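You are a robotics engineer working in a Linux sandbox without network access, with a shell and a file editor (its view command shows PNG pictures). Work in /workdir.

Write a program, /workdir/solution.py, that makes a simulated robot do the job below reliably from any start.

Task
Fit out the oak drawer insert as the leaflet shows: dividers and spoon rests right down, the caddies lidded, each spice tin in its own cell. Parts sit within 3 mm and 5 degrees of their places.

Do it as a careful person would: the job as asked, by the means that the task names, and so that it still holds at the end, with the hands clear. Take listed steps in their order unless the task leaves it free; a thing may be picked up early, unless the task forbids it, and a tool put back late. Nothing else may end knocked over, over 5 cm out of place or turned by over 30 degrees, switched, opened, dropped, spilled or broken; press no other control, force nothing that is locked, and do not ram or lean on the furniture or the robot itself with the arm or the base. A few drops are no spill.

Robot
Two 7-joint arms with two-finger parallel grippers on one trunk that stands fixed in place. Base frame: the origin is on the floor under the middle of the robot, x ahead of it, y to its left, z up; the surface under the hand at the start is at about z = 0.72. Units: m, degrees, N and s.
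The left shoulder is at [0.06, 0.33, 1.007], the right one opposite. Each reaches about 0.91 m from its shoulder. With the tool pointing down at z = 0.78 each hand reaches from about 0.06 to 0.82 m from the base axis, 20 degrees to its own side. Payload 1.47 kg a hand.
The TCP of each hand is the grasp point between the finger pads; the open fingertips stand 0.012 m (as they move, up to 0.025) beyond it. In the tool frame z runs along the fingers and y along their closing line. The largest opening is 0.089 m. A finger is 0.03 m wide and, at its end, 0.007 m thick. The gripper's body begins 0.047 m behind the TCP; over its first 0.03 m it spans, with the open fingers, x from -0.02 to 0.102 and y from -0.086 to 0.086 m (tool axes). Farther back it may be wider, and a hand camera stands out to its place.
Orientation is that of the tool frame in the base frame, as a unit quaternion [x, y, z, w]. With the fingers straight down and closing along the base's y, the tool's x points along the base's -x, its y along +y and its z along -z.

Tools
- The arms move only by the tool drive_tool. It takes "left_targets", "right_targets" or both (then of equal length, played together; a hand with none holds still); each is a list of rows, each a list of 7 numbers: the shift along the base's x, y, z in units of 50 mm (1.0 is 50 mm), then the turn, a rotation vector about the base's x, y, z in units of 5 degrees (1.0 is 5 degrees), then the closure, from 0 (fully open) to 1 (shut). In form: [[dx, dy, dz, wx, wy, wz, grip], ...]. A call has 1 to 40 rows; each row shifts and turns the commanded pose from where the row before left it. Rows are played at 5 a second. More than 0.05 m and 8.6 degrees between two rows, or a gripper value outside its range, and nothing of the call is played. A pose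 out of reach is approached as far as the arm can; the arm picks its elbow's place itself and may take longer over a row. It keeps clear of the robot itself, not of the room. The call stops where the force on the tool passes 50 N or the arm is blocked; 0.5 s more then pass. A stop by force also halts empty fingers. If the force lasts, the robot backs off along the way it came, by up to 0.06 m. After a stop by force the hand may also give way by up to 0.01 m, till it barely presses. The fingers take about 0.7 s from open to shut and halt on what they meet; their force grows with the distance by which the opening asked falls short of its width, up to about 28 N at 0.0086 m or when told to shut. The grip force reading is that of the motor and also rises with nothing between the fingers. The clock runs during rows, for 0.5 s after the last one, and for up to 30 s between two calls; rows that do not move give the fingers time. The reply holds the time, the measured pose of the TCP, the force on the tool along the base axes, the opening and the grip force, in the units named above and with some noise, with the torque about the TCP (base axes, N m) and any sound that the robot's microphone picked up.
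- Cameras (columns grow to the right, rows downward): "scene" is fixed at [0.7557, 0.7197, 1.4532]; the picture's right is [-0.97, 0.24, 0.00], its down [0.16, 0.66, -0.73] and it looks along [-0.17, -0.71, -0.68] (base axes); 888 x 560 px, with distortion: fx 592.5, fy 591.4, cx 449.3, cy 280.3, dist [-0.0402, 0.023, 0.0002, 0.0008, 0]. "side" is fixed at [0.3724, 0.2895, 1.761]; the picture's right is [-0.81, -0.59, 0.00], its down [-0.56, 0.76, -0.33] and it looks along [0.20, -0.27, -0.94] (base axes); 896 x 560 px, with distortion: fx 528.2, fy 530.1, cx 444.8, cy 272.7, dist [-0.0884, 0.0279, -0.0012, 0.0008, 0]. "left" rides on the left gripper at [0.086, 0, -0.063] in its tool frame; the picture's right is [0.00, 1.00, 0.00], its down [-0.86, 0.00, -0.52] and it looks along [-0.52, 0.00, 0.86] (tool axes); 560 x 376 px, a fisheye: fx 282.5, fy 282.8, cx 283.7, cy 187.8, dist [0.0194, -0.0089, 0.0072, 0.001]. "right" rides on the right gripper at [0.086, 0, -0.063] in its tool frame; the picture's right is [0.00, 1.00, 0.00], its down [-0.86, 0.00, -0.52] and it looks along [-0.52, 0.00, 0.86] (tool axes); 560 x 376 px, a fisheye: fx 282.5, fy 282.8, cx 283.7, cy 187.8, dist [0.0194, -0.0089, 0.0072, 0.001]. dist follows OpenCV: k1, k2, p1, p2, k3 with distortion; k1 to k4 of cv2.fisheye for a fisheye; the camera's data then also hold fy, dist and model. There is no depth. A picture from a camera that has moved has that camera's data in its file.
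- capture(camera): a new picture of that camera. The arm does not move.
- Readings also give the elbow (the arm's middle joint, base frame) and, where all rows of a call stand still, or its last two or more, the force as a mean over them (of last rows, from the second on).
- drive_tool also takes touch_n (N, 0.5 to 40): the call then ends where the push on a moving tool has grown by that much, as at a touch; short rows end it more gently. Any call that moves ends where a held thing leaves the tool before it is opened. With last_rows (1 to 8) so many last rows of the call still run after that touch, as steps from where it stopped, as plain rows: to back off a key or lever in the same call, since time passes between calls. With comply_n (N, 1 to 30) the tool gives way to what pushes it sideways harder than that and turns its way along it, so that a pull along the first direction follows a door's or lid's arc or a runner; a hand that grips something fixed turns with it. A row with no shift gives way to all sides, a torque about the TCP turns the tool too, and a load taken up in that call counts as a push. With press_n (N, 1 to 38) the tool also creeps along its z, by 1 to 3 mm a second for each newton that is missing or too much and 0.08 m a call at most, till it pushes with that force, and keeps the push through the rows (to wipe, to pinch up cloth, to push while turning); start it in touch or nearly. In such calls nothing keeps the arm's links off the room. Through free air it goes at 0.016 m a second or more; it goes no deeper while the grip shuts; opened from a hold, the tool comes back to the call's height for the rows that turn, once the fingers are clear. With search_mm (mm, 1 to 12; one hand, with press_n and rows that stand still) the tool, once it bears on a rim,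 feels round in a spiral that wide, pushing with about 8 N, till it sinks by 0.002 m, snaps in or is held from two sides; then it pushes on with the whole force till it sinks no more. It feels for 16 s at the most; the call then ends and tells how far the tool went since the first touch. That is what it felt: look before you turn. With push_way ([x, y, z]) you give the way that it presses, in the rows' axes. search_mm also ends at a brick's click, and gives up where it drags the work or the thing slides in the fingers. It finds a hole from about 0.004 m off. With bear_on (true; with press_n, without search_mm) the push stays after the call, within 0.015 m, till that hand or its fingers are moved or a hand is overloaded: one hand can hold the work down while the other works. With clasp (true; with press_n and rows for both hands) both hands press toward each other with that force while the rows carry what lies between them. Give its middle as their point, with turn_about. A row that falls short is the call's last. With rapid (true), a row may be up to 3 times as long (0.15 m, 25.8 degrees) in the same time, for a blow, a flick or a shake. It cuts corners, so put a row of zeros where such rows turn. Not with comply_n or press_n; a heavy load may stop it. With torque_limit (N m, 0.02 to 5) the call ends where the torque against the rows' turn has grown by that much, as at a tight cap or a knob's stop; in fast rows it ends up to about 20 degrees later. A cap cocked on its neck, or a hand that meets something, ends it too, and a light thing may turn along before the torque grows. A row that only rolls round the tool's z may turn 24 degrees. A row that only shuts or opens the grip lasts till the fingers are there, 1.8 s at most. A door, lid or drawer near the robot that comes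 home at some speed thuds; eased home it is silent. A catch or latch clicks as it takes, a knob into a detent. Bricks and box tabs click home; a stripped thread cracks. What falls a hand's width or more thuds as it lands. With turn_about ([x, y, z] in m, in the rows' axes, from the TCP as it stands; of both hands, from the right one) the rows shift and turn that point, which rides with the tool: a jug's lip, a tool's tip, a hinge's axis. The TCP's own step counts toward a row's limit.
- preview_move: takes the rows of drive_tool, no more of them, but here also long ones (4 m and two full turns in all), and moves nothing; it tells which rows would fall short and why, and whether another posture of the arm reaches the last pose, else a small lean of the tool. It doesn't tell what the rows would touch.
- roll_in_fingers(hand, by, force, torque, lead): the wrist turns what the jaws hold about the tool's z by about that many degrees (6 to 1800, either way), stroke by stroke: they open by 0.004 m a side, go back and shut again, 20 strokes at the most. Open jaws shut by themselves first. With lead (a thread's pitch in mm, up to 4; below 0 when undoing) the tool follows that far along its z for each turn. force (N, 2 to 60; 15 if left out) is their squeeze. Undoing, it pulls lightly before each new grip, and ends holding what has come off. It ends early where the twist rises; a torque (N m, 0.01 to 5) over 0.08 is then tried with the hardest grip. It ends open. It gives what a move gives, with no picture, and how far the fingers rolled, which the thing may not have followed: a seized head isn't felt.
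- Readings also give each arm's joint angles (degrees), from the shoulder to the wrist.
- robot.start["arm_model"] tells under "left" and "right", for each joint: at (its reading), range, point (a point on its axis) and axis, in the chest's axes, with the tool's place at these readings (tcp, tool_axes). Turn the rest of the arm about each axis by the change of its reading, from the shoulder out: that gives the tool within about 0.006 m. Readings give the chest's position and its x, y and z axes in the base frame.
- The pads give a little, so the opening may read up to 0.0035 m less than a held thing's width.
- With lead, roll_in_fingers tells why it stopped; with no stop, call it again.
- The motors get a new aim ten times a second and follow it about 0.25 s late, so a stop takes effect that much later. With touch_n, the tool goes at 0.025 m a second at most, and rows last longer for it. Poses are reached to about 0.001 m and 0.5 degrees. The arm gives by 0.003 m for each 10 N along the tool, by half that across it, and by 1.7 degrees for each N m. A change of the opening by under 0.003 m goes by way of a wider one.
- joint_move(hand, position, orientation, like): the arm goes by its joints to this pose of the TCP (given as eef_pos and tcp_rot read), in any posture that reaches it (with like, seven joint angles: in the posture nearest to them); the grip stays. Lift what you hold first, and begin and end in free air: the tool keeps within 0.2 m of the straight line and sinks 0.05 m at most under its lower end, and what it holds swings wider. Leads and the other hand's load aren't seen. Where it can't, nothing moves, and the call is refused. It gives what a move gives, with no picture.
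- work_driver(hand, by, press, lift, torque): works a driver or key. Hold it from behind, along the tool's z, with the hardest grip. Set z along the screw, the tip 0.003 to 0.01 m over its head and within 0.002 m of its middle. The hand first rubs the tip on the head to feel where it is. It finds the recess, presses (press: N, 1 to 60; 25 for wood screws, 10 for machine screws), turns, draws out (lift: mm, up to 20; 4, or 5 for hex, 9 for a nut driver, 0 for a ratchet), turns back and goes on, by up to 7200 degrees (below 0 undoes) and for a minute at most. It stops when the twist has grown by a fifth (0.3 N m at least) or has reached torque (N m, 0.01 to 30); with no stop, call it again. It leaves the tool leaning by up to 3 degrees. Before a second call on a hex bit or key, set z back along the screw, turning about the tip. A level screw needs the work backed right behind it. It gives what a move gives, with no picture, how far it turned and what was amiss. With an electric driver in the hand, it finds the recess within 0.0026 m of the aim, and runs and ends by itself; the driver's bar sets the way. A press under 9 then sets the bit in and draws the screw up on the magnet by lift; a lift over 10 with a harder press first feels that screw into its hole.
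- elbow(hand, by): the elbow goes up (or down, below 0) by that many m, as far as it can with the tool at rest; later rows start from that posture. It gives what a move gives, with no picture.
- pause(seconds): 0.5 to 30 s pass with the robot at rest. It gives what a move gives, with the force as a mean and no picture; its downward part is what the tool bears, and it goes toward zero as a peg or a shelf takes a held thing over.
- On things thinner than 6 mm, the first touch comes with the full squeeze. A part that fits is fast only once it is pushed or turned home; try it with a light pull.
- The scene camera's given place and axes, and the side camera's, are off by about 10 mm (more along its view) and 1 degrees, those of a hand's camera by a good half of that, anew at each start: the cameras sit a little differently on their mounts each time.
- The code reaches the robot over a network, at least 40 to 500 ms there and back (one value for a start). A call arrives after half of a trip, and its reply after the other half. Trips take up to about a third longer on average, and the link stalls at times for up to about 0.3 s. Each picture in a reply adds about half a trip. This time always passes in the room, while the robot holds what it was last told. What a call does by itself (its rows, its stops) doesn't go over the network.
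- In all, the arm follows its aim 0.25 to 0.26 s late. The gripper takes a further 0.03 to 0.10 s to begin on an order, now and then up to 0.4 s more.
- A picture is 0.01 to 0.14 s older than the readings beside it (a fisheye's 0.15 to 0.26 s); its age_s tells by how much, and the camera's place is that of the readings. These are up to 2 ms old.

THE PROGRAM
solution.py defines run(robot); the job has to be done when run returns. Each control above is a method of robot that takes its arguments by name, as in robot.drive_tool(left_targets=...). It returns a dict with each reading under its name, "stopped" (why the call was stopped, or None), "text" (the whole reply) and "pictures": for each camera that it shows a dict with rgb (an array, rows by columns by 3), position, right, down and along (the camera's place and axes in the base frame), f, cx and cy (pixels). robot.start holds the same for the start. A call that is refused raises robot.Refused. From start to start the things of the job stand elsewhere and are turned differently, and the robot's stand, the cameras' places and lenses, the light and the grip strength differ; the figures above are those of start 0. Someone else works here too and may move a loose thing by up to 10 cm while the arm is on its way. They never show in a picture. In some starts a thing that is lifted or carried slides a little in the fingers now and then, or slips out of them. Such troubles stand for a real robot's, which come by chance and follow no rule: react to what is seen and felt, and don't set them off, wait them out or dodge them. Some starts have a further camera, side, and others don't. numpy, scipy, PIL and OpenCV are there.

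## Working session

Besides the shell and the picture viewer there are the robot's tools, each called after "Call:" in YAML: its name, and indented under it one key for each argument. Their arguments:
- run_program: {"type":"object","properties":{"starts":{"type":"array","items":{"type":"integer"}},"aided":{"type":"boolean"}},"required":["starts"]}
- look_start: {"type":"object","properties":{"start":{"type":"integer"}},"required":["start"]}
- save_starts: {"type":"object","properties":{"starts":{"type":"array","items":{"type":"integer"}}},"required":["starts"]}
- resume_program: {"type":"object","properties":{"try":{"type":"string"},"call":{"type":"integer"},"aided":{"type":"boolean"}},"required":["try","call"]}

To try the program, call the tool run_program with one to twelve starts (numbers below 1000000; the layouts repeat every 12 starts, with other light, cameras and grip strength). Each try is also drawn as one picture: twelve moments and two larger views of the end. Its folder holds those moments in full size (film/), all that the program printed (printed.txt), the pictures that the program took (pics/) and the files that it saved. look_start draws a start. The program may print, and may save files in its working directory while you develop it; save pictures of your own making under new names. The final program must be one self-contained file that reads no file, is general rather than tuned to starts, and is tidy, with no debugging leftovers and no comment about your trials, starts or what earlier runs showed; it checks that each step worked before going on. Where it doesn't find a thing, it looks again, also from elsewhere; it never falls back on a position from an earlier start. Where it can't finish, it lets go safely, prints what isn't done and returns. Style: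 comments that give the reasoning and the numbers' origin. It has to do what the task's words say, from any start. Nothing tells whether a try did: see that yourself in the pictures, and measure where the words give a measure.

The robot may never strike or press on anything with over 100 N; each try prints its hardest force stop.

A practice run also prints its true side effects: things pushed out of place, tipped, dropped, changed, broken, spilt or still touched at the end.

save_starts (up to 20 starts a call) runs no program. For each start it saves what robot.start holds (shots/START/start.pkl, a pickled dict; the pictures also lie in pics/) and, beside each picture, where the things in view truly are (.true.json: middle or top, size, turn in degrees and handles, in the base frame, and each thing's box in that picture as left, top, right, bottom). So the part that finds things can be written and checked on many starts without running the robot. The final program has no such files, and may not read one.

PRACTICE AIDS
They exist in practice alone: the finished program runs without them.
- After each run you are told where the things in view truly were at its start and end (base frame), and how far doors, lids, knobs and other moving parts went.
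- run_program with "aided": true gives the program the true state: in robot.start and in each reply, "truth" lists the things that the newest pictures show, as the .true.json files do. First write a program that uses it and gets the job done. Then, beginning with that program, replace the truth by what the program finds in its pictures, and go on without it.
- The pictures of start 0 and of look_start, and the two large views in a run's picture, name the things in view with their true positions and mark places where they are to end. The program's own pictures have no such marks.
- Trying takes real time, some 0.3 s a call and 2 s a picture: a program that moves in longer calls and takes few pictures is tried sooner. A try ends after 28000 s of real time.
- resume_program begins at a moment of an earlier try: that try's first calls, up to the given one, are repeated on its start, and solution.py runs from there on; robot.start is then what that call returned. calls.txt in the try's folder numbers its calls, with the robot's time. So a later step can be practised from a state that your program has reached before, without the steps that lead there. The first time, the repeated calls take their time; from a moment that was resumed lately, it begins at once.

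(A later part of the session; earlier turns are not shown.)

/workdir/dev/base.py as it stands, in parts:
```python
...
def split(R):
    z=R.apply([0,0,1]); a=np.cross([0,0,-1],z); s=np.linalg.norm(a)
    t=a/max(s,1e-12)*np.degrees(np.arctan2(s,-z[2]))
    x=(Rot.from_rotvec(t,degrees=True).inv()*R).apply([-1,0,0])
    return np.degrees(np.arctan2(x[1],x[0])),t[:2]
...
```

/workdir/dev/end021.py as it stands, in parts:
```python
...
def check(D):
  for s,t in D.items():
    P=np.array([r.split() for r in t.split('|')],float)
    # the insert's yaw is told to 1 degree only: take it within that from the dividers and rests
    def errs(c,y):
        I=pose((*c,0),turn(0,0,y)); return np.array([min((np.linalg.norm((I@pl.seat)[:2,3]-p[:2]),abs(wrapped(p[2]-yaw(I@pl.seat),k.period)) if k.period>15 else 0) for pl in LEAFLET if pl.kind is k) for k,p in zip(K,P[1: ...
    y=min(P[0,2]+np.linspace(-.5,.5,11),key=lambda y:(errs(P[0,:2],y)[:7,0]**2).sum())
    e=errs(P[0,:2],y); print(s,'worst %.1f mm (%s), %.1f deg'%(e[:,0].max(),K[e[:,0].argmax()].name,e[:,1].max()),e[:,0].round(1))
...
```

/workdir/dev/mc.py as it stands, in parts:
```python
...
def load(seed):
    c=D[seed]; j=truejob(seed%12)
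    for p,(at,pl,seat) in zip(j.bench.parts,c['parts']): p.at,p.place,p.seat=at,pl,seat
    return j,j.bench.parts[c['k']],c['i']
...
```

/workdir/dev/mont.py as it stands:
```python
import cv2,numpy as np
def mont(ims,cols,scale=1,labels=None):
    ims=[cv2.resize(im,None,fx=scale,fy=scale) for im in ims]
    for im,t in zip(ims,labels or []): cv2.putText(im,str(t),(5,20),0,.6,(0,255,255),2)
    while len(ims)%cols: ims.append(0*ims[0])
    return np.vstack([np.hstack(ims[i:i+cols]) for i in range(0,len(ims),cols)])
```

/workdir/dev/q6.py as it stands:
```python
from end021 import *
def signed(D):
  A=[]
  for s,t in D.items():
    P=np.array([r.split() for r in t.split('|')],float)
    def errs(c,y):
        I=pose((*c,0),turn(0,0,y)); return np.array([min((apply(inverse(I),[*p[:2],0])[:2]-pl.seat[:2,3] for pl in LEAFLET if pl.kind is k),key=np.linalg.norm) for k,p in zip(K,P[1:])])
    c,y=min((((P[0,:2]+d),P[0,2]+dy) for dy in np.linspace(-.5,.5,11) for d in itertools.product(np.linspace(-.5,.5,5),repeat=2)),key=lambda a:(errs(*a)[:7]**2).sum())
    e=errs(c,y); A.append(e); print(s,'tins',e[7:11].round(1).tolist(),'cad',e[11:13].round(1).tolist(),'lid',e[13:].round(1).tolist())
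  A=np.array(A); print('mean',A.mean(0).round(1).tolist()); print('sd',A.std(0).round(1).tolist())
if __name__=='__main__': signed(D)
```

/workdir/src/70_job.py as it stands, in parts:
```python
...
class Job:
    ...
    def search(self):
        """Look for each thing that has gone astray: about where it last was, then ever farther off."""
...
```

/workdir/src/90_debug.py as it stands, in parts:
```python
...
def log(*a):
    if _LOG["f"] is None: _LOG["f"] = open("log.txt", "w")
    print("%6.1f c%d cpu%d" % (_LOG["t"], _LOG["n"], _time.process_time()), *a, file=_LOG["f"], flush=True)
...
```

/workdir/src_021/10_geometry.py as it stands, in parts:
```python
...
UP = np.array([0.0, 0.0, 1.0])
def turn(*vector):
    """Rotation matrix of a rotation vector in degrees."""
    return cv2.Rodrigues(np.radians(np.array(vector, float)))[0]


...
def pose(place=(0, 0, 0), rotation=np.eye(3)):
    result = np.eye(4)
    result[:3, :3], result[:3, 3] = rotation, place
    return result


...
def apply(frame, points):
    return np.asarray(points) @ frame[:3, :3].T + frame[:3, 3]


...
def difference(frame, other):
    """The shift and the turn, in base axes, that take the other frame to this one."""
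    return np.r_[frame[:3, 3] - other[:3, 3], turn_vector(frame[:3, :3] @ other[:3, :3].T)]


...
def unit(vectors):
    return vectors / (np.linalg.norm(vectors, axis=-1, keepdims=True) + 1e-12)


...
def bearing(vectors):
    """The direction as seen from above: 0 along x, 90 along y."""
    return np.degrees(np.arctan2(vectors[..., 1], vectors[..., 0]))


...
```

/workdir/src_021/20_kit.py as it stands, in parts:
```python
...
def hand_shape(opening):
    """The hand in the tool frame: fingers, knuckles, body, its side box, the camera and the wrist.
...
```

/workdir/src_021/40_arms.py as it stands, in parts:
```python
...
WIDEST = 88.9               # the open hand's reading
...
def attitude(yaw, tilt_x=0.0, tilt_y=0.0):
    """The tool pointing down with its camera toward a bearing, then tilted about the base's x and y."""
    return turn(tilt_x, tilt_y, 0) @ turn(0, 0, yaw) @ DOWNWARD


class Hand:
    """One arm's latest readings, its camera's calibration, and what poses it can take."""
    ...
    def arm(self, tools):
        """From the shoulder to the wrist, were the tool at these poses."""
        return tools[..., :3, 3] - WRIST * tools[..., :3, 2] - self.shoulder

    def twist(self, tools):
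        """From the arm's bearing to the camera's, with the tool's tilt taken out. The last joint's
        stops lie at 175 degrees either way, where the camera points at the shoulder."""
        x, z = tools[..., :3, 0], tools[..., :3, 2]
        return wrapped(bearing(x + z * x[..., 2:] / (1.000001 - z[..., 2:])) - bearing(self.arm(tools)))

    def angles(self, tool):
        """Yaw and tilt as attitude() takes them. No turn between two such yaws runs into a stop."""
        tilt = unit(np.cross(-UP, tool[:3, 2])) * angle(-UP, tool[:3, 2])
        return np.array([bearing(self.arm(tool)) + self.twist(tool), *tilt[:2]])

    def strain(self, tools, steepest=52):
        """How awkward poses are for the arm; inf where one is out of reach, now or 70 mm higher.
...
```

```bash
cd /workdir; ./keeppics 023; cat > dev/end023.py <<'E'
from q6 import *
D={
115:"581 5 -98|547 10 -98|615 0 -98|574 -49 -8|564 -118 -8|663 89 -8|594 98 -8|527 108 -8|570 -83 0|558 -152 0|501 -74 0|491 -141 0|637 -92 -98|628 -161 -98|638 -93 -98|628 -161 -98",
116:"600 -10 -95|565 -7 -95|634 -13 -95|595 -64 -5|589 -133 -5|678 78 -5|609 84 -5|539 91 -5|592 -99 0|586 -166 0|523 -92 0|516 -161 0|661 -104 -95|654 -173 -5|661 -104 -95|655 -173 -95",
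117:"549 -22 -94|515 -20 -94|583 -24 -94|545 -77 -4|541 -146 -4|624 69 -3|556 72 -4|485 77 -4|543 -111 0|540 -180 0|473 -107 0|470 -176 0|612 -116 -93|608 -184 -3|613 -115 -93|608 -185 -93",
118:"546 -17 -94|512 -15 -94|581 -20 -94|543 -72 -4|538 -141 -4|621 72 -4|552 77 -4|484 82 -4|540 -106 0|536 -174 0|472 -101 0|467 -170 0|610 -110 -93|604 -180 -94|611 -109 -93|604 -180 -94",
119:"571 -1 -81|538 -6 -81|606 5 -81|580 -55 9|591 -123 9|624 104 9|556 92 9|489 81 9|587 -89 0|596 -157 0|517 -100 0|528 -168 0|655 -78 -80|666 -147 -81|654 -79 -80|666 -146 -81",
120:"571 -1 -104|538 7 -104|605 -10 -104|558 -55 -14|541 -122 -14|661 73 -14|594 90 -14|528 107 -14|550 -89 0|533 -156 0|482 -71 0|466 -140 0|617 -106 -104|599 -173 -104|617 -107 -104|600 -173 -104",
121:"565 16 -97|530 20 -97|599 12 -96|559 -38 -6|551 -107 -7|576 110 -7|645 102 -6|506 118 -7|555 -73 0|547 -141 0|485 -64 0|478 -133 0|623 -80 -97|615 -148 -97|623 -80 -97|615 -149 -97",
122:"551 10 -100|517 15 -100|585 4 -100|542 -45 -10|530 -113 -10|635 91 -9|567 102 -10|499 114 -10|538 -79 0|525 -147 0|469 -67 0|456 -136 0|605 -90 -100|592 -158 -100|606 -90 -100|593 -158 -100",
123:"577 -3 -85|543 -6 -85|611 -1 -85|582 -58 5|587 -127 5|638 96 5|570 90 5|501 85 5|585 -93 0|590 -162 0|515 -99 0|521 -167 0|653 -88 -85|659 -156 -86|653 -88 -85|659 -156 -86",
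124:"555 -5 -104|521 3 -104|588 -14 -104|541 -59 -14|524 -125 -14|646 69 -14|579 86 -14|512 103 -14|533 -91 0|515 -158 0|466 -74 0|448 -141 0|600 -108 -104|583 -176 -104|599 -109 -104|582 -176 -104",
125:"548 3 -97|514 7 -97|582 -2 -97|541 -52 -7|532 -120 -8|630 87 -8|561 96 -7|493 105 -7|537 -86 0|528 -155 0|468 -77 0|459 -145 0|606 -94 -97|596 -164 -8|606 -95 -97|597 -164 -98",
126:"591 12 -83|557 8 -83|626 16 -83|598 -42 7|606 -111 7|649 114 7|581 107 7|512 98 7|602 -76 0|611 -145 0|534 -84 0|542 -153 0|671 -68 -83|679 -136 -83|670 -68 -83|678 -136 -83"}
if __name__=='__main__': check(D)
E
cd dev; python3 end023.py | cut -c1-50; cd ..; grep -E "MISHAP|DROP|search|fallen|plan|shove|drag|take over|====" runs/023_start122/log.txt | sed 's/cpu[0-9]* //; s/array//g' | cut -c1-170 | sed -n '20,80p'; grep -h "mug" runs/023_start122/log.txt | head
```

```text
115 worst 1.7 mm (pepper tin), 0.1 deg [0.2 0.2 0.
116 worst 1.9 mm (paprika tin), 0.2 deg [0.7 0.4 0
117 worst 1.5 mm (thyme tin), 0.6 deg [0.5 0.5 0.6
118 worst 2.8 mm (lid), 0.8 deg [0.5 0.9 0.7 0.3 0
119 worst 1.7 mm (pepper tin), 0.8 deg [1.2 1.1 0.
120 worst 2.5 mm (lid), 0.2 deg [0.6 0.8 0.8 0.9 0
121 worst 1.7 mm (thyme tin), 0.5 deg [0.7 0.3 0.7
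122 worst 2.2 mm (pepper tin), 0.7 deg [0.8 0.2 0.
123 worst 1.3 mm (caddy), 0.6 deg [0.5 0.9 0.6 0.4
124 worst 1.1 mm (caddy), 0.5 deg [0.9 0.5 0.8 0.1
125 worst 1.5 mm (lid), 0.5 deg [0.5 0.5 0.5 0.2 1
126 worst 2.0 mm (caddy), 0.4 deg [0.3 0.7 0.9 0.8
 574.4 c361 plan caddy 12.7 58 {'right': (([-1.,  0.,  8.]), ([ 2., -0., 71.]))}
 624.1 c396 ==== step 8 caddy
 624.1 c396 plan caddy 11.1 58 {'right': (([74., -0.,  0.]), ([ 0., -0., 69.]))}
 665.8 c425 ==== inspect 5
 694.2 c444 ==== step 9 lid
 694.2 c444 plan lid 11.0 16 {'right': (([ -5.,  -1., -15.]), ([ 0.,  4., 42.]))}
 737.6 c471 ==== step 10 lid
 737.6 c471 plan lid 10.9 16 {'right': (([13.,  2., -8.]), ([-2.,  2., 43.]))}
 757.8 c483 MISHAP the lid has left the fingers
 762.0 c486 search lid [ 647. -333.  835.]
 782.0 c501 fallen lid 0.69 668.5 -419.3 720.1 yaw 59.1 tilt 0.0
 782.0 c501 ==== step 10 lid
 782.0 c501 plan lid 10.8 16 {'right': (([14., -2.,  8.]), ([ 2., -2., 43.]))}
 826.7 c523 ==== inspect 6
 853.6 c542 ==== step 9 lid
 853.6 c542 plan lid 10.5 16 {'right': (([35.,  4., -6.]), ([-2.,  2., 43.]))}
 903.1 c578 ==== inspect 6
 930.1 c597 ==== step 11 pepper tin
 930.1 c597 plan pepper tin 8.8 56 {'right': (([22., -0.,  0.]), ([ 0.,  0., 71.]))}
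 981.0 c624 ==== step 12 paprika tin
 981.0 c624 plan paprika tin 9.5 56 {'right': (([26., -0., -0.]), ([-8., -2., 71.]))}
1027.2 c649 ==== inspect 7
1053.0 c668 ==== step 13 thyme tin
1053.0 c668 plan thyme tin 8.8 56 {'right': (([21., -0.,  0.]), ([ 0.,  0., 71.]))}
1084.9 c681 DROP thyme tin 0.98
1087.7 c683 MISHAP dropped on purpose
1091.8 c686 search thyme tin [468. -68. 856.]
1118.3 c704 fallen thyme tin 0.57 388.1 -146.8 747.5 yaw 63.3 tilt 90.0
1118.3 c704 ==== step 13 thyme tin
1118.3 c704 plan thyme tin 15.7 56 {'right': (([ 62.,  40., -21.]), ([10., -0., 54.]))}
1156.5 c713 MISHAP the fingers met something by the thyme tin
1156.5 c713 search thyme tin [ 374. -175.  747.]
1176.7 c729 fallen thyme tin 0.56 387.9 -147.5 747.5 yaw 151.6 tilt 89.9
1176.7 c729 ==== step 13 thyme tin
1176.7 c729 plan thyme tin 15.6 56 {'right': (([ 58.,  43., -15.]), ([17., -5., 54.]))}
1224.0 c745 ==== step 14 curry tin
1224.0 c745 plan curry tin 8.8 56 {'right': (([ 4., -0.,  0.]), ([ 0., -0., 71.]))}
1272.5 c775 ==== step 13 thyme tin
1272.5 c775 plan thyme tin 8.8 56 {'right': (([35., -0.,  0.]), ([ 0., -0., 71.]))}
1316.2 c797 ==== inspect 8
```

View /workdir/runs/023_start122/film.png

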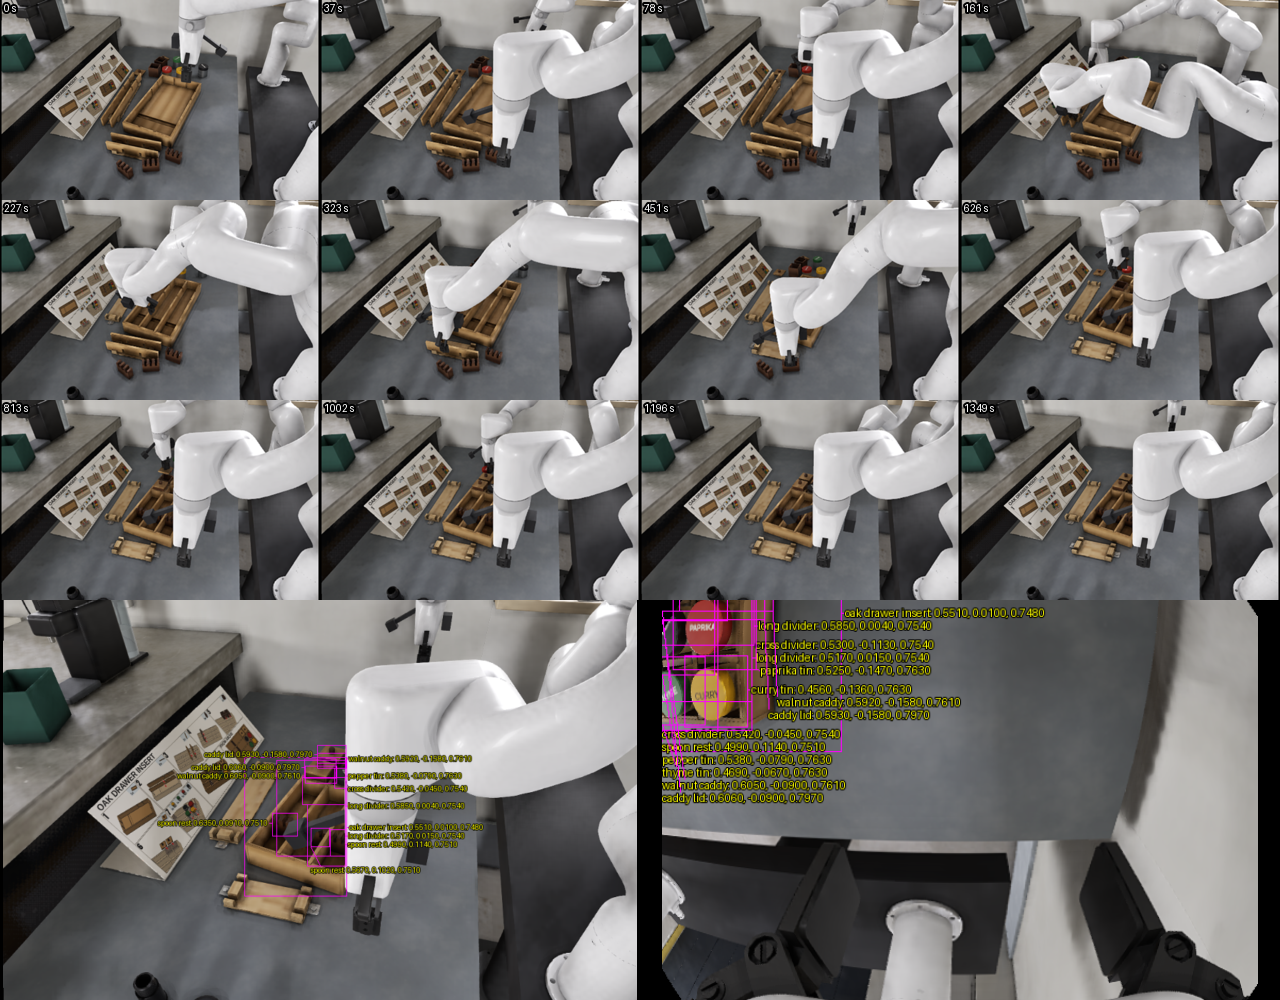

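```bash
cd /workdir; python3 - <<'E'
import re,glob
for f in sorted(glob.glob('runs/02[23]*/log.txt')):
    w=[]
    for l in open(f):
        m=re.search(r'^ *([\d.]+) c(\d+).* r (\[.*?\]) o.*j\[(.*?)\]',l)
        if m: w.append((int(m.group(4).split(',')[3]),m.group(1),m.group(2),m.group(3),m.group(4)))
    print(f[5:17],min(w))
E
awk '$1>1115 && $1<1226' runs/023_start122/log.txt | grep -v "truth\|candidate" | sed 's/cpu[0-9]* //; s/array//g; s/> l .* r \[/r [/' | cut -c1-150; ls runs/023_start122/pics | head; grep -il "mug\|sill" shots/*/pics/*.true.json | head
```

```text
022_start103 (-445, '111.7', '79', '[401.5, -402.1, 970.3]', '-44, 70, 10, -445')
022_start104 (-464, '872.3', '515', '[706.6, -399.8, 884.7]', '48, 33, -90, -464')
022_start105 (-442, '105.6', '79', '[400.1, -399.9, 970.9]', '-43, 70, 10, -442')
022_start106 (-430, '0.0', '0', '[466.8, -290.3, 1029.0]', '-52, 76, -157, -430')
022_start107 (-485, '0.0', '0', '[459.4, -246.0, 1017.7]', '-62, 80, -140, -485')
022_start108 (-509, '0.0', '0', '[381.5, -261.4, 1072.8]', '-41, 91, -139, -509')
022_start109 (-459, '0.0', '0', '[462.1, -298.0, 997.4]', '-58, 73, -153, -459')
022_start110 (-495, '0.0', '0', '[389.8, -249.3, 1066.1]', '-42, 88, -139, -495')
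022_start111 (-447, '122.2', '78', '[400.4, -399.6, 969.2]', '-45, 70, 11, -447')
022_start112 (-481, '0.0', '0', '[401.3, -230.3, 1074.5]', '-44, 88, -139, -481')
022_start113 (-443, '100.3', '78', '[400.5, -400.8, 969.4]', '-44, 69, 10, -443')
022_start114 (-460, '0.0', '0', '[459.1, -279.3, 976.8]', '-61, 71, -149, -460')
023_start115 (-439, '116.9', '80', '[397.4, -401.9, 970.0]', '-42, 69, 9, -439')
023_start116 (-504, '3.8', '1', '[438.1, -230.1, 1076.1]', '-56, 93, -133, -504')
023_start117 (-489, '0.0', '0', '[437.1, -316.3, 998.8]', '-55, 77, -151, -489')
023_start118 (-507, '0.0', '0', '[382.5, -261.0, 1076.5]', '-41, 91, -139, -507')
023_start119 (-438, '96.8', '80', '[398.4, -400.7, 970.6]', '-43, 70, 10, -438')
023_start120 (-487, '0.0', '0', '[399.5, -234.1, 1076.5]', '-43, 89, -139, -487')
023_start121 (-483, '0.0', '0', '[402.5, -228.3, 1041.2]', '-46, 83, -138, -483')
023_start122 (-547, '1156.5', '713', '[365.3, -197.3, 812.2]', '-76, -12, -130, -547')
023_start123 (-475, '1.3', '1', '[559.4, -271.9, 979.2]', '-89, 79, -144, -475')
023_start124 (-506, '0.0', '0', '[382.5, -260.7, 1076.3]', '-41, 91, -139, -506')
023_start125 (-473, '0.0', '0', '[407.8, -218.5, 1076.2]', '-45, 87, -139, -473')
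023_start126 (-474, '0.0', '0', '[405.5, -223.2, 1076.2]', '-44, 88, -139, -474')
1116.8 c702   r [399.8, -399.8, 969.9] o88.8/0 F[0, 0, 0] j[1, 64, -12, -310]  
1118.3 c703   r [399.7, -399.8, 969.9] o88.8/0 F[1, 0, -1] j[1, 64, -12, -310]  
1118.3 c704 confirm insert 0.84 [-0.07, -0.02, 0.04, -0.0, 0.0, 0.01]
1118.3 c704 proposals thyme tin 47
1118.3 c704 hunt 10 thyme tin 0.57 388.1 -146.8 747.5 yaw 63.3 tilt 90.0
1118.3 c704 proposals thyme tin 305
1118.3 c704 hunt 24 thyme tin 0.6 387.8 -147.8 745.0 yaw 142.0 tilt 86.7
1118.3 c704 fallen thyme tin 0.57 388.1 -146.8 747.5 yaw 63.3 tilt 90.0
1118.3 c704 ==== step 13 thyme tin
1118.3 c704 accept thyme tin [143.38  90.01] [ 91.7 -65.6  15.7]
1118.3 c704 plan thyme tin 15.7 56 {'right': (([ 62.,  40., -21.]), ([10., -0., 54.]))}
1143.1 c705   r [399.7, -399.8, 969.9] o88.8/0 F[-1, 1, 0] j[1, 64, -12, -310]  
1147.1 c706   r [400.0, -400.0, 969.6] o88.8/0 F[0, 0, -1] j[1, 64, -12, -310]  
1147.9 c707   r [399.9, -400.0, 969.6] o88.8/0 F[0, 0, 0] j[1, 64, -12, -310]  
1151.7 c708   r [362.7, -193.7, 866.9] o88.8/0 F[0, 0, 0] j[-40, 13, -106, -465]  
1152.6 c709   r [363.3, -194.1, 818.9] o88.8/0 F[1, 0, 0] j[-73, -10, -130, -544]  
1153.5 c710   r [363.7, -194.4, 819.5] o88.8/0 F[1, 0, 0] j[-73, -10, -129, -541]  
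1153.5 c711 confirm thyme tin 0.6 [-0.01, -1.19, -0.1, -0.0, 0.0, 0.05]
1155.3 c712   r [363.8, -194.4, 819.5] o65.9/0 F[0, 0, 0] j[-72, -8, -129, -535]  
1156.5 c713   r [365.3, -197.3, 812.2] o65.9/0 F[0, 1, 0] j[-76, -12, -130, -547] stopped in row 4 (right hand): the arm was blocked (forearm on somet
1156.5 c713 MISHAP the fingers met something by the thyme tin
1156.5 c713 search thyme tin [ 374. -175.  747.]
1157.8 c714   r [364.6, -197.6, 866.5] o88.7/0 F[0, 1, 0] j[-38, 13, -107, -458]  
1158.9 c715   r [364.8, -197.1, 866.7] o88.7/0 F[0, 0, 0] j[-21, 23, -117, -403]  
1163.3 c716   r [395.1, -212.2, 891.7] o88.7/0 F[-1, -1, 0] j[25, 46, 33, -296]  
1164.1 c717   r [395.2, -212.4, 892.1] o88.7/0 F[-1, 0, 0] j[25, 46, 33, -296]  
1165.1 c719   r [395.2, -212.4, 892.1] o88.7/0 F[1, 1, 0] j[25, 46, 33, -296]  
1168.1 c720   r [402.3, -147.4, 892.2] o88.7/0 F[-1, 1, 0] j[25, 52, -20, -308]  
1168.9 c721   r [402.3, -147.5, 892.4] o88.7/0 F[-1, 0, -1] j[25, 52, -20, -306]  
1169.9 c723   r [402.3, -147.5, 892.4] o88.7/0 F[1, -1, 0] j[25, 52, -20, -306]  
1172.3 c724   r [362.3, -214.7, 891.3] o88.7/0 F[0, 0, 0] j[-6, 42, -98, -357]  
1173.1 c725   r [362.9, -215.5, 891.3] o88.7/0 F[0, 0, -1] j[-6, 42, -98, -357]  
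1175.8 c727   r [336.8, -153.9, 891.5] o88.7/0 F[1, 0, -1] j[18, 42, -98, -339]  
1176.7 c728   r [337.0, -153.8, 891.7] o88.7/0 F[-1, 0, 0] j[18, 42, -98, -339]  
1176.7 c729 confirm insert 0.75 [0.11, -0.09, 0.03, -0.0, 0.0, -0.04]
1176.7 c729 proposals thyme tin 47
1176.7 c729 hunt 10 thyme tin 0.56 387.9 -147.6 747.5 yaw -121.9 tilt 90.0
1176.7 c729 proposals thyme tin 305
1176.7 c729 hunt 24 thyme tin 0.56 388.0 -147.9 745.8 yaw 149.2 tilt 87.6
1176.7 c729 fallen thyme tin 0.56 387.9 -147.5 747.5 yaw 151.6 tilt 89.9
1176.7 c729 ==== step 13 thyme tin
1176.7 c729 accept thyme tin [144.12  89.95] [ 92.5 -65.7  15.7]
1176.7 c729 plan thyme tin 15.6 56 {'right': (([ 58.,  43., -15.]), ([17., -5., 54.]))}
1195.7 c730   r [372.9, -200.1, 870.1] o88.7/0 F[0, 0, 0] j[-19, 37, -109, -376]  
1196.7 c731   r [373.1, -201.9, 823.3] o88.7/0 F[0, 0, 0] j[-23, 38, -127, -353]  
1197.5 c732   r [372.9, -201.9, 823.6] o88.7/0 F[-1, 1, 0] j[-23, 38, -126, -353]  
1197.5 c733 confirm thyme tin 0.64 [0.38, -0.38, -0.07, -0.0, 0.0, -0.49]
1199.3 c734   r [373.0, -201.9, 823.6] o65.8/0 F[0, 0, 0] j[-23, 38, -126, -353]  
1200.5 c735   r [372.6, -198.7, 812.1] o65.8/0 F[0, 0, 0] j[-23, 37, -130, -344]  
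1201.4 c736   r [372.2, -200.3, 812.9] o65.8/0 F[0, 0, 0] j[-23, 37, -130, -348]  
1204.6 c737   r [366.0, -196.4, 765.3] o65.8/0 F[0, 0, 0] j[-23, 43, -145, -316]  
1206.4 c738   r [365.8, -196.5, 765.4] o55.9/25 F[0, 0, -1] j[-23, 43, -145, -316]  
1208.6 c739   r [365.6, -196.7, 844.5] o55.9/25 F[0, 0, -1] j[-20, 35, -118, -370]  
1212.6 c740   r [347.2, 14.2, 849.8] o55.9/25 F[0, 1, -1] j[18, 104, 7, -174]  
1215.8 c741   r [346.9, 14.3, 783.8] o55.9/25 F[0, -1, -1] j[17, 97, 7, -160]  
1215.8 c741 settle [-0.31, -0.48, 1.23, -0.1, 0.04, 0.15]
1218.2 c742   r [347.3, 14.6, 774.8] o55.9/25 F[1, 0, 0] j[17, 96, 7, -159] stopped in row 9 (right hand): the force on the tool changed by as much as
1220.0 c743   r [347.3, 14.6, 774.8] o66.0/0 F[0, 0, 0] j[17, 96, 7, -159]  
1222.4 c744   r [346.8, 14.7, 859.0] o66.0/0 F[1, 1, 1] j[18, 105, 7, -170]  
1224.0 c745   r [347.7, 14.4, 858.6] o88.6/0 F[0, 0, 0] j[18, 105, 7, -173]  
1224.0 c745 ==== step 14 curry tin
1224.0 c745 accept curry tin [155.06   0.  ] [119.2  98.5 -11.5]
1224.0 c745 plan curry tin 8.8 56 {'right': (([ 4., -0.,  0.]), ([ 0., -0., 71.]))}
000_left.json
000_left.png
000_right.json
000_right.png
000_scene.json
000_scene.png
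000_side.json
000_side.png
009_left.json
009_left.png
```

```bash
cd /workdir; python3 - <<'E'
import re,glob
for f in sorted(glob.glob('runs/01[5-9]*/log.txt')+glob.glob('runs/02*/log.txt')):
    last='';prev=None;out=[];ctx=''
    for l in open(f):
        if re.search(r' (plan|search|shove|drag|clasp|take over|====) ',l): ctx=re.sub(r'.*cpu\d+ ','',l).strip().replace('array','')[:95]
        m=re.search(r'^ *([\d.]+) c(\d+).*> l (\[.*?\]) o.*?j\[(.*?)\] r (\[.*?\]) o.*j\[(.*?)\]',l)
        if m and float(m.group(1))>12:
            for side,p,j in ((1,3,4),(-1,5,6)):
                y=int(m.group(j).split(',')[3])*side
                if y>455 and side<0 or y>520: out.append((y,side,m.group(2),m.group(p),m.group(j),ctx))
    seen=set()
    for o in sorted(out,reverse=True):
        if (o[1],o[5]) not in seen: seen.add((o[1],o[5])); print(f[5:17],*o)
E
```

```text
015_start26/ 470 -1 305 [344.5, -87.9, 1020.8] -12, 28, -114, -470 take over right [140.  35. -20.] 58.8 [ 0.  3. 55.]
017_start51/ 463 -1 270 [328.5, -61.2, 1023.3] -7, 26, -108, -463 take over right [140.  35. -20.] 8 [60. -0. 47.]
017_start53/ 526 1 297 [349.3, 79.3, 998.4] -35, 33, -39, 526 take over right [60. 27. 48.] 8 [-2.  0. 47.]
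018_start56/ 498 -1 876 [328.4, -249.1, 886.4] -51, 39, -77, -498 search curry tin [ 360. -210.  720.]
018_start61/ 506 -1 852 [333.5, -250.2, 888.3] -53, 39, -73, -506 search curry tin [ 360. -210.  720.]
018_start61/ 466 -1 927 [368.6, -9.4, 866.7] 86, -2, -45, -466 plan curry tin 8.6 56 {'right': (([38., -0., -0.]), ([-0.,  0., 71.]))}
018_start61/ 464 -1 925 [368.8, -9.7, 856.4] 83, -4, -46, -464 plan curry tin 14.3 54 {'right': (([ 86., -41.,   7.]), ([10.,  0., 38.]))}
018_start65/ 467 -1 728 [312.7, -252.6, 884.3] -44, 39, -93, -467 search pepper tin [ 360. -210.  721.]
018_start65/ 466 -1 795 [691.7, -249.9, 881.9] 58, 24, -116, -466 search pepper tin [ 760. -210.  721.]
018_start66/ 489 -1 859 [345.4, -83.1, 975.2] -22, 8, -112, -489 take over left [-120.  -28.   48.] 56 [-2.  0. 67.]
019_start78/ 464 -1 993 [351.6, -92.6, 1022.0] -12, 30, -115, -464 take over right [140.  34. -20.] 58.8 [ 0. -2. 55.]
022_start104 464 -1 516 [706.7, -399.7, 884.7] 48, 33, -90, -464 search lid [ 762. -413.  733.]
023_start118 538 1 409 [396.1, 399.5, 969.4] 124, 81, 26, 538 ==== inspect 4
023_start122 547 -1 713 [365.3, -197.3, 812.2] -76, -12, -130, -547 plan thyme tin 15.7 56 {'right': (([ 62.,  40., -21.]), ([10., -0., 54.]))}
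023_start122 458 -1 714 [364.6, -197.6, 866.5] -38, 13, -107, -458 search thyme tin [ 374. -175.  747.]
```

```bash
cd /workdir; python3 - <<'E'
import pickle,numpy as np
np.set_printoptions(suppress=True,precision=3,linewidth=200)
s=pickle.load(open('shots/0/start.pkl','rb'))
m=s['arm_model']['right']
print(m.keys() if isinstance(m,dict) else type(m))
for k,v in m.items():
    if isinstance(v,list) and v and isinstance(v[0],dict):
        for j in v: print(j)
    else: print(k,v)
print(s['right_elbow'],s['right_joint angles'])
E
python3 - <<'E'
import cv2,numpy as np
a=[cv2.imread(f'/workdir/runs/023_start122/pics/000_{c}.png') for c in ('side','scene')]
cv2.imwrite('/workdir/view/a.png',np.hstack([x[:560] for x in a]))
E
ls runs/023_start122/film
```

```text
dict_keys(['at', 'range', 'point', 'axis', 'slides', 'tcp', 'tool_axes'])
at [68.52, -27.63, -45.76, 127.33, -20.25, 73.73, -147.9]
range [[-175.0, 175.0], [-116.0, 118.0], [-175.0, 175.0], [-3.0, 181.0], [-175.0, 175.0], [-95.0, 178.0], [-175.0, 175.0]]
point [[0.06, -0.33, 0.0], [0.06, -0.33, 0.0], [0.0103, -0.4564, 0.2596], [0.0571, -0.44, 0.2766], [0.3671, -0.2771, 0.2505], [0.3671, -0.2771, 0.2505], [0.4315, -0.2367, 0.1535]]
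axis [[0.0, 0.0, 1.0], [-0.9306, 0.3661, 0.0], [-0.1698, -0.4315, 0.886], [-0.4168, 0.8461, 0.3322], [0.813, 0.5104, -0.28], [-0.5317, 0.8469, 0.0], [0.0001, 0.0, -1.0]]
slides [False, False, False, False, False, False, False]
tcp [0.4315, -0.2367, 0.0037]
tool_axes [[-1.0, -0.0004, -0.0001], [-0.0004, 1.0, 0.0], [0.0001, 0.0, -1.0]]
[0.0548, -0.4399, 1.2811] [68.5, -27.6, -45.8, 127.3, -20.2, 73.7, -147.9]
00_0s.png
01_37s.png
02_78s.png
03_161s.png
04_227s.png
05_323s.png
06_451s.png
07_626s.png
08_813s.png
09_1002s.png
10_1196s.png
11_1349s.png
```

View /workdir/view/a.png

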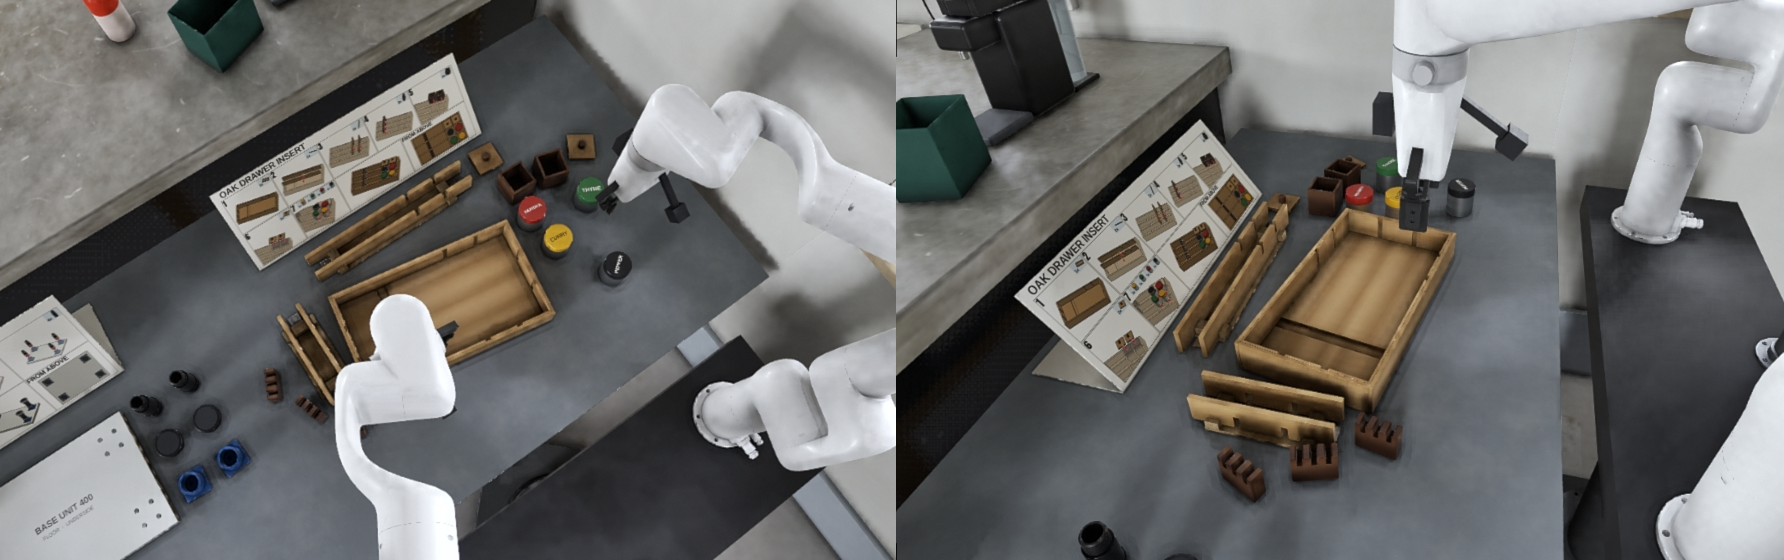

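```bash
cd /workdir/dev; cat > ik1.py <<'E'
from lib import *
np.set_printoptions(suppress=True,precision=1,linewidth=200)
S=pickle.load(open('/workdir/shots/0/start.pkl','rb'))
class Model:
    def __init__(s,name):
        m=S['arm_model'][name]; s.at=np.array(m['at']); s.p=1000*np.array(m['point'])+(0,0,1007); s.a=unit(np.array(m['axis'])); s.range=np.array(m['range'])
        s.T=pose(1000*np.array(m['tcp'])+(0,0,1007),Rotation.from_matrix(np.array(m['tool_axes']).T).as_matrix())
    def fk(s,q):
        T=np.eye(4); P=[];A=[]
        for p,a,d in zip(s.p,s.a,q-s.at):
            P.append(apply(T,p)); A.append(T[:3,:3]@a)
            R=turn(*(a*d)); T=T@pose(p-R@p,R)
        T=T@s.T; P=np.array(P);A=np.array(A)
        J=np.vstack([np.radians(np.cross(A,T[:3,3]-P)).T,A.T])
        return T,J,P
    def go(s,q,tool,n=3,W=np.ones(7),pull=0,rest=None):
        for _ in range(n):
            T,J,P=s.fk(q); e=difference(tool,T); Jw=J*W
            dq=W*(Jw.T@np.linalg.solve(Jw@Jw.T+1e-3*np.eye(6),e))
            if pull:
                N=np.eye(7)-np.linalg.pinv(J)@J; dq+=pull*N@(rest-q)
            q=q+dq*min(1,10/np.abs(dq).max()) if np.abs(dq).max()>0 else q
        return q
def path(h,a,b,step=10):
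    A,B=[np.r_[t[:3,3],h.angles(t)] for t in (a,b)]
    n=int(max(2,np.linalg.norm((B-A)[:3])/step,np.abs(B-A)[3:].sum()/2))
    return [pose(p[:3],attitude(*p[3:])) for p in np.linspace(A,B,n+1)]
if __name__=='__main__':
    M=Model('right'); h=Hand('right',-1)
    home=pose((400,-400,970),attitude(0))
    q=M.go(np.array([-h.side*bearing(h.arm(home)),-10,0,125,0,55,h.side*h.twist(home)]),home,40); print(q,M.fk(q)[2][3])
    for pull in (0,0.003,0.01):
      for seq in ([((362.7,-193.7,867),(62,40,-21)),((363.3,-194,819),(62,40,-21)),((365.3,-197,812),(62,40,-21)),((364.6,-197,866),(62,40,-21))],):
        qq=q.copy(); cur=home
        for p,a in seq:
            t=pose(p,attitude(*a))
            for x in path(h,cur,t): qq=M.go(qq,x,3,pull=pull,rest=np.zeros(7)+M.range.mean(1))
            cur=t; print(pull,p,qq,M.fk(qq)[2][3],np.linalg.norm(h.arm(t)).round())
E
python3 ik1.py
```

```text
[-11.6 -24.    0.  139.8   0.   64.2 -11.6] [  -9.5 -315.7 1296.1]
0 (362.7, -193.7, 867) [  50.2  -37.5  -39.3  173.2   59.1   13.  -106.6] [  -7.9 -463.4 1264.3] 225.0
0 (363.3, -194, 819) [  83.9  -47.2  -72.6  168.6   77.1   -8.5 -135.2] [  88.  -538.6 1217.5] 223.0
0 (365.3, -197, 812) [  86.3  -50.4  -76.8  168.2   74.9  -11.6 -136.3] [  96.9 -551.1 1202.9] 226.0
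0 (364.6, -197, 866) [  48.9  -36.4  -38.8  172.7   60.5   14.3 -108.5] [  -7.9 -457.7 1267.2] 227.0
0.003 (362.7, -193.7, 867) [ 53.8 -40.4 -44.9 174.6  49.1   9.8 -99.6] [  -5.5 -482.2 1254.3] 225.0
0.003 (363.3, -194, 819) [  80.5  -46.7  -74.2  173.5   50.8   -8.1 -112.4] [  76.3 -538.8 1218.5] 223.0
0.003 (365.3, -197, 812) [  82.4  -47.7  -78.4  173.3   47.7   -9.4 -112.2] [  83.3 -544.5 1212.1] 226.0
0.003 (364.6, -197, 866) [ 54.4 -40.9 -47.3 174.7  45.3   9.5 -97.9] [  -4.8 -486.5 1251.8] 227.0
0.01 (362.7, -193.7, 867) [ 56.1 -43.3 -51.2 176.3  34.1   7.4 -89.3] [  -4.9 -499.6 1242.9] 225.0
0.01 (363.3, -194, 819) [ 78.4 -45.6 -78.4 176.1  29.   -7.8 -95.9] [  69.6 -538.2 1219.6] 223.0
0.01 (365.3, -197, 812) [ 80.3 -45.9 -83.2 175.8  24.   -8.9 -94.4] [  76.6 -542.  1215.3] 226.0
0.01 (364.6, -197, 866) [ 56.9 -45.1 -58.2 177.   17.9   6.5 -79.5] [  -5.2 -511.7 1233.6] 227.0
```

```bash
cd /workdir/dev; cat > ik2.py <<'E'
from ik1 import *
def rot(a,d):
    d=np.radians(d); K=np.array([[0,-a[2],a[1]],[a[2],0,-a[0]],[-a[1],a[0],0]]); return np.eye(3)+np.sin(d)*K+(1-np.cos(d))*K@K
def fk(s,q):
    R=np.eye(3); t=np.zeros(3); P=np.empty((7,3));A=np.empty((7,3))
    for i,(p,a,d) in enumerate(zip(s.p,s.a,q-s.at)):
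        P[i]=R@p+t; A[i]=R@a; r=rot(a,d); t=t+R@(p-r@p); R=R@r
    T=np.eye(4); T[:3,:3]=R; T[:3,3]=t; T=T@s.T
    return T,np.vstack([np.radians(np.cross(A,T[:3,3]-P)).T,A.T]),P
Model.fk=fk
M=Model('right'); h=Hand('right',-1)
home=pose((400,-400,970),attitude(0))
q0=M.go(np.array([-11,-10,0,125,0,55,-11.]),home,40)
def lifted(tool,H): return pose(UP*max(0,H-(apply(tool,hand_shape(WIDEST/2).points)[:,2].min()-720)))@tool
def sim(seq,q=q0,cur=home):
    worst=0; near=1e9; err=0
    for t in seq:
        for x in path(h,cur,t,14):
            q=M.go(q,x,2); T,J,P=M.fk(q); worst=max(worst,-P[3,1]); near=min(near,np.linalg.norm(h.arm(x)))
        cur=t; err=max(err,np.linalg.norm(difference(t,T)[:3]))
    return worst,near,err,q
if __name__=='__main__':
    rng=np.random.default_rng(int(sys.argv[1])); out=[]; t0=time.time()
    while time.time()-t0<240:
        p=(rng.uniform(260,600) if rng.uniform()<.8 else rng.uniform(600,850),rng.uniform(-560,150),720+rng.uniform(25,100)); tl=rng.uniform(0,52)*turn(0,0,rng.uniform(0,360))[:2,0]
        t=pose(p,attitude(rng.uniform(-180,180),*tl))
        if not np.isfinite(h.strain(t)) or h.strain(t)>14 or h.arm(t)[1]-330<-540: continue
        w,near,err,q=sim([lifted(t,120),t,lifted(t,120)])
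        out.append([w,near,err,*h.arm(t),*h.angles(t),h.twist(t),h.strain(t),*p])
    pickle.dump(np.array(out),open(f'ik2_{sys.argv[1]}.pkl','wb'))
E
python3 ik2.py 0 & python3 ik2.py 1; wait; cat > ik3.py <<'E'
import pickle,numpy as np
np.set_printoptions(suppress=True,precision=0,linewidth=200)
A=np.vstack([pickle.load(open(f'ik2_{i}.pkl','rb')) for i in (0,1)]); print(len(A))
for lo,hi in zip((150,220,230,240,250,260,280,300,350,400,500),(220,230,240,250,260,280,300,350,400,500,800)):
    m=(A[:,1]>=lo)&(A[:,1]<hi)
    if m.any(): print(lo,hi,m.sum(),np.percentile(A[m,0],[50,90,99,100]),(A[m,0]>490).sum(), 'err',A[m,2].max().round(1))
print('worst near err | arm | yaw tx ty | twist strain | p')
B=A[(A[:,1]>245)]; print(B[np.argsort(-B[:,0])[:30]])
E
python3 ik3.py
```

```text
5206
220 230 10 [359. 525. 534. 535.] 2 err 0.8
230 240 55 [348. 436. 551. 583.] 3 err 6.8
240 250 49 [359. 410. 572. 606.] 3 err 14.3
250 260 75 [345. 416. 590. 602.] 2 err 14.2
260 280 137 [338. 390. 497. 513.] 3 err 10.6
280 300 197 [336. 376. 449. 466.] 0 err 13.8
300 350 583 [336. 362. 410. 568.] 2 err 31.0
350 400 1262 [325. 351. 385. 453.] 0 err 4.5
400 500 2838 [330. 374. 397. 443.] 0 err 13.5
worst near err | arm | yaw tx ty | twist strain | p
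[[ 606.  248.    0.  221. -112.  -75.   37.   20.  -47.   64.    5.  457. -368.  775.]
 [ 602.  251.    0.  207. -142.  -67. -107.   -5.  -49.  -73.    6.  454. -490.  779.]
 [ 586.  251.    0.  239.  -77.  -53.   -7.   14.  -46.   11.    4.  473. -353.  788.]
 [ 568.  326.    0.  282. -163.  -70.   26.   -4.  -41.   56.    3.  504. -507.  751.]
 [ 535.  246.    0.  244.   34.  -41.  129.   39.  -19.  121.    5.  380. -143.  788.]
 [ 532.  343.    0.  338.  -58.  -50.   75.    4.  -50.   85.    5.  587. -373.  799.]
 [ 521.  249.    2.  211. -133.  -47.   35.   -9.  -49.   67.    6.  455. -496.  799.]
 [ 513.  263.    0.  178. -193.  -60.   48.   24.  -30.   96.    7.  360. -427.  754.]
 [ 501.  266.    0.  242. -110.  -59.   93.   -2.  -40.  118.    5.  460. -447.  758.]
 [ 490.  263.    0.  212. -155.  -27.   46.   28.  -30.   82.    5.  390. -374.  795.]
 [ 481.  272.    4.  268.  -47.  -56.  -44.   -1.  -47.  -34.    3.  507. -380.  782.]
 [ 479.  280.    0.  277.  -36.  -64.   35.    7.  -37.   42.    2.  486. -340.  748.]
 [ 475.  258.    0.  255.   38.  -72.  129.   27.  -34.  121.    5.  447. -187.  755.]
 [ 474.  319.    8.  292.  129.    1.  -74.   -9.  -12.  -97.    1.  405. -238.  769.]
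 [ 466.  290.    0.  290.  -14.  -31.  128.   19.  -26.  131.    5.  456. -267.  766.]
 [ 461.  262.    0.  261.   23.  -33.  128.   27.  -13.  123.    4.  373. -195.  760.]
 [ 460.  288.    0.  244. -153.  -27.   91.   17.  -20.  123.    4.  389. -411.  759.]
 [ 460.  254.    1.  146. -208.  -33.  -44.   -4.  -23.   11.    9.  303. -556.  748.]
 [ 455.  306.    1.  291.   94.  -37.  143.   27.  -23.  126.    5.  443. -125.  770.]
 [ 455.  270.    0.  267.   39.  -15.  -49.   14.  -39.  -57.    3.  480. -237.  806.]
 [ 453.  362.    3.  349.   95.  -69.  -87.  -27.  -33. -102.    4.  539. -341.  757.]
 [ 449.  294.   14.  283.  -78.  -12.  -49.  -14.  -20.  -34.    1.  428. -465.  770.]
 [ 449.  258.    0.  228. -121.  -76. -114.  -24.  -37.  -87.    4.  433. -543.  753.]
 [ 443.  406.    0.  407. -179.  -43.   25.   -3.  -30.   49.    2.  591. -522.  751.]
 [ 441.  251.    0.  227. -106.  -18.  108.   20.  -15.  133.    5.  349. -354.  765.]
 [ 439.  270.    5.  267.  -41.   -4.  -84.    2.  -35.  -75.    2.  467. -362.  800.]
 [ 435.  384.    0.  381.  -46.   -3. -126.    4.  -33. -119.    4.  576. -361.  798.]
 [ 433.  391.    0.  371. -142.  -11.  -98.  -20.  -39.  -77.    3.  584. -549.  818.]
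 [ 430.  402.    0.  388. -113.  -32. -135.   -4.  -33. -119.    4.  583. -460.  769.]
 [ 427.  292.    0.  287.  -52.  -26.  105.    4.  -33.  115.    3.  480. -367.  773.]]
```

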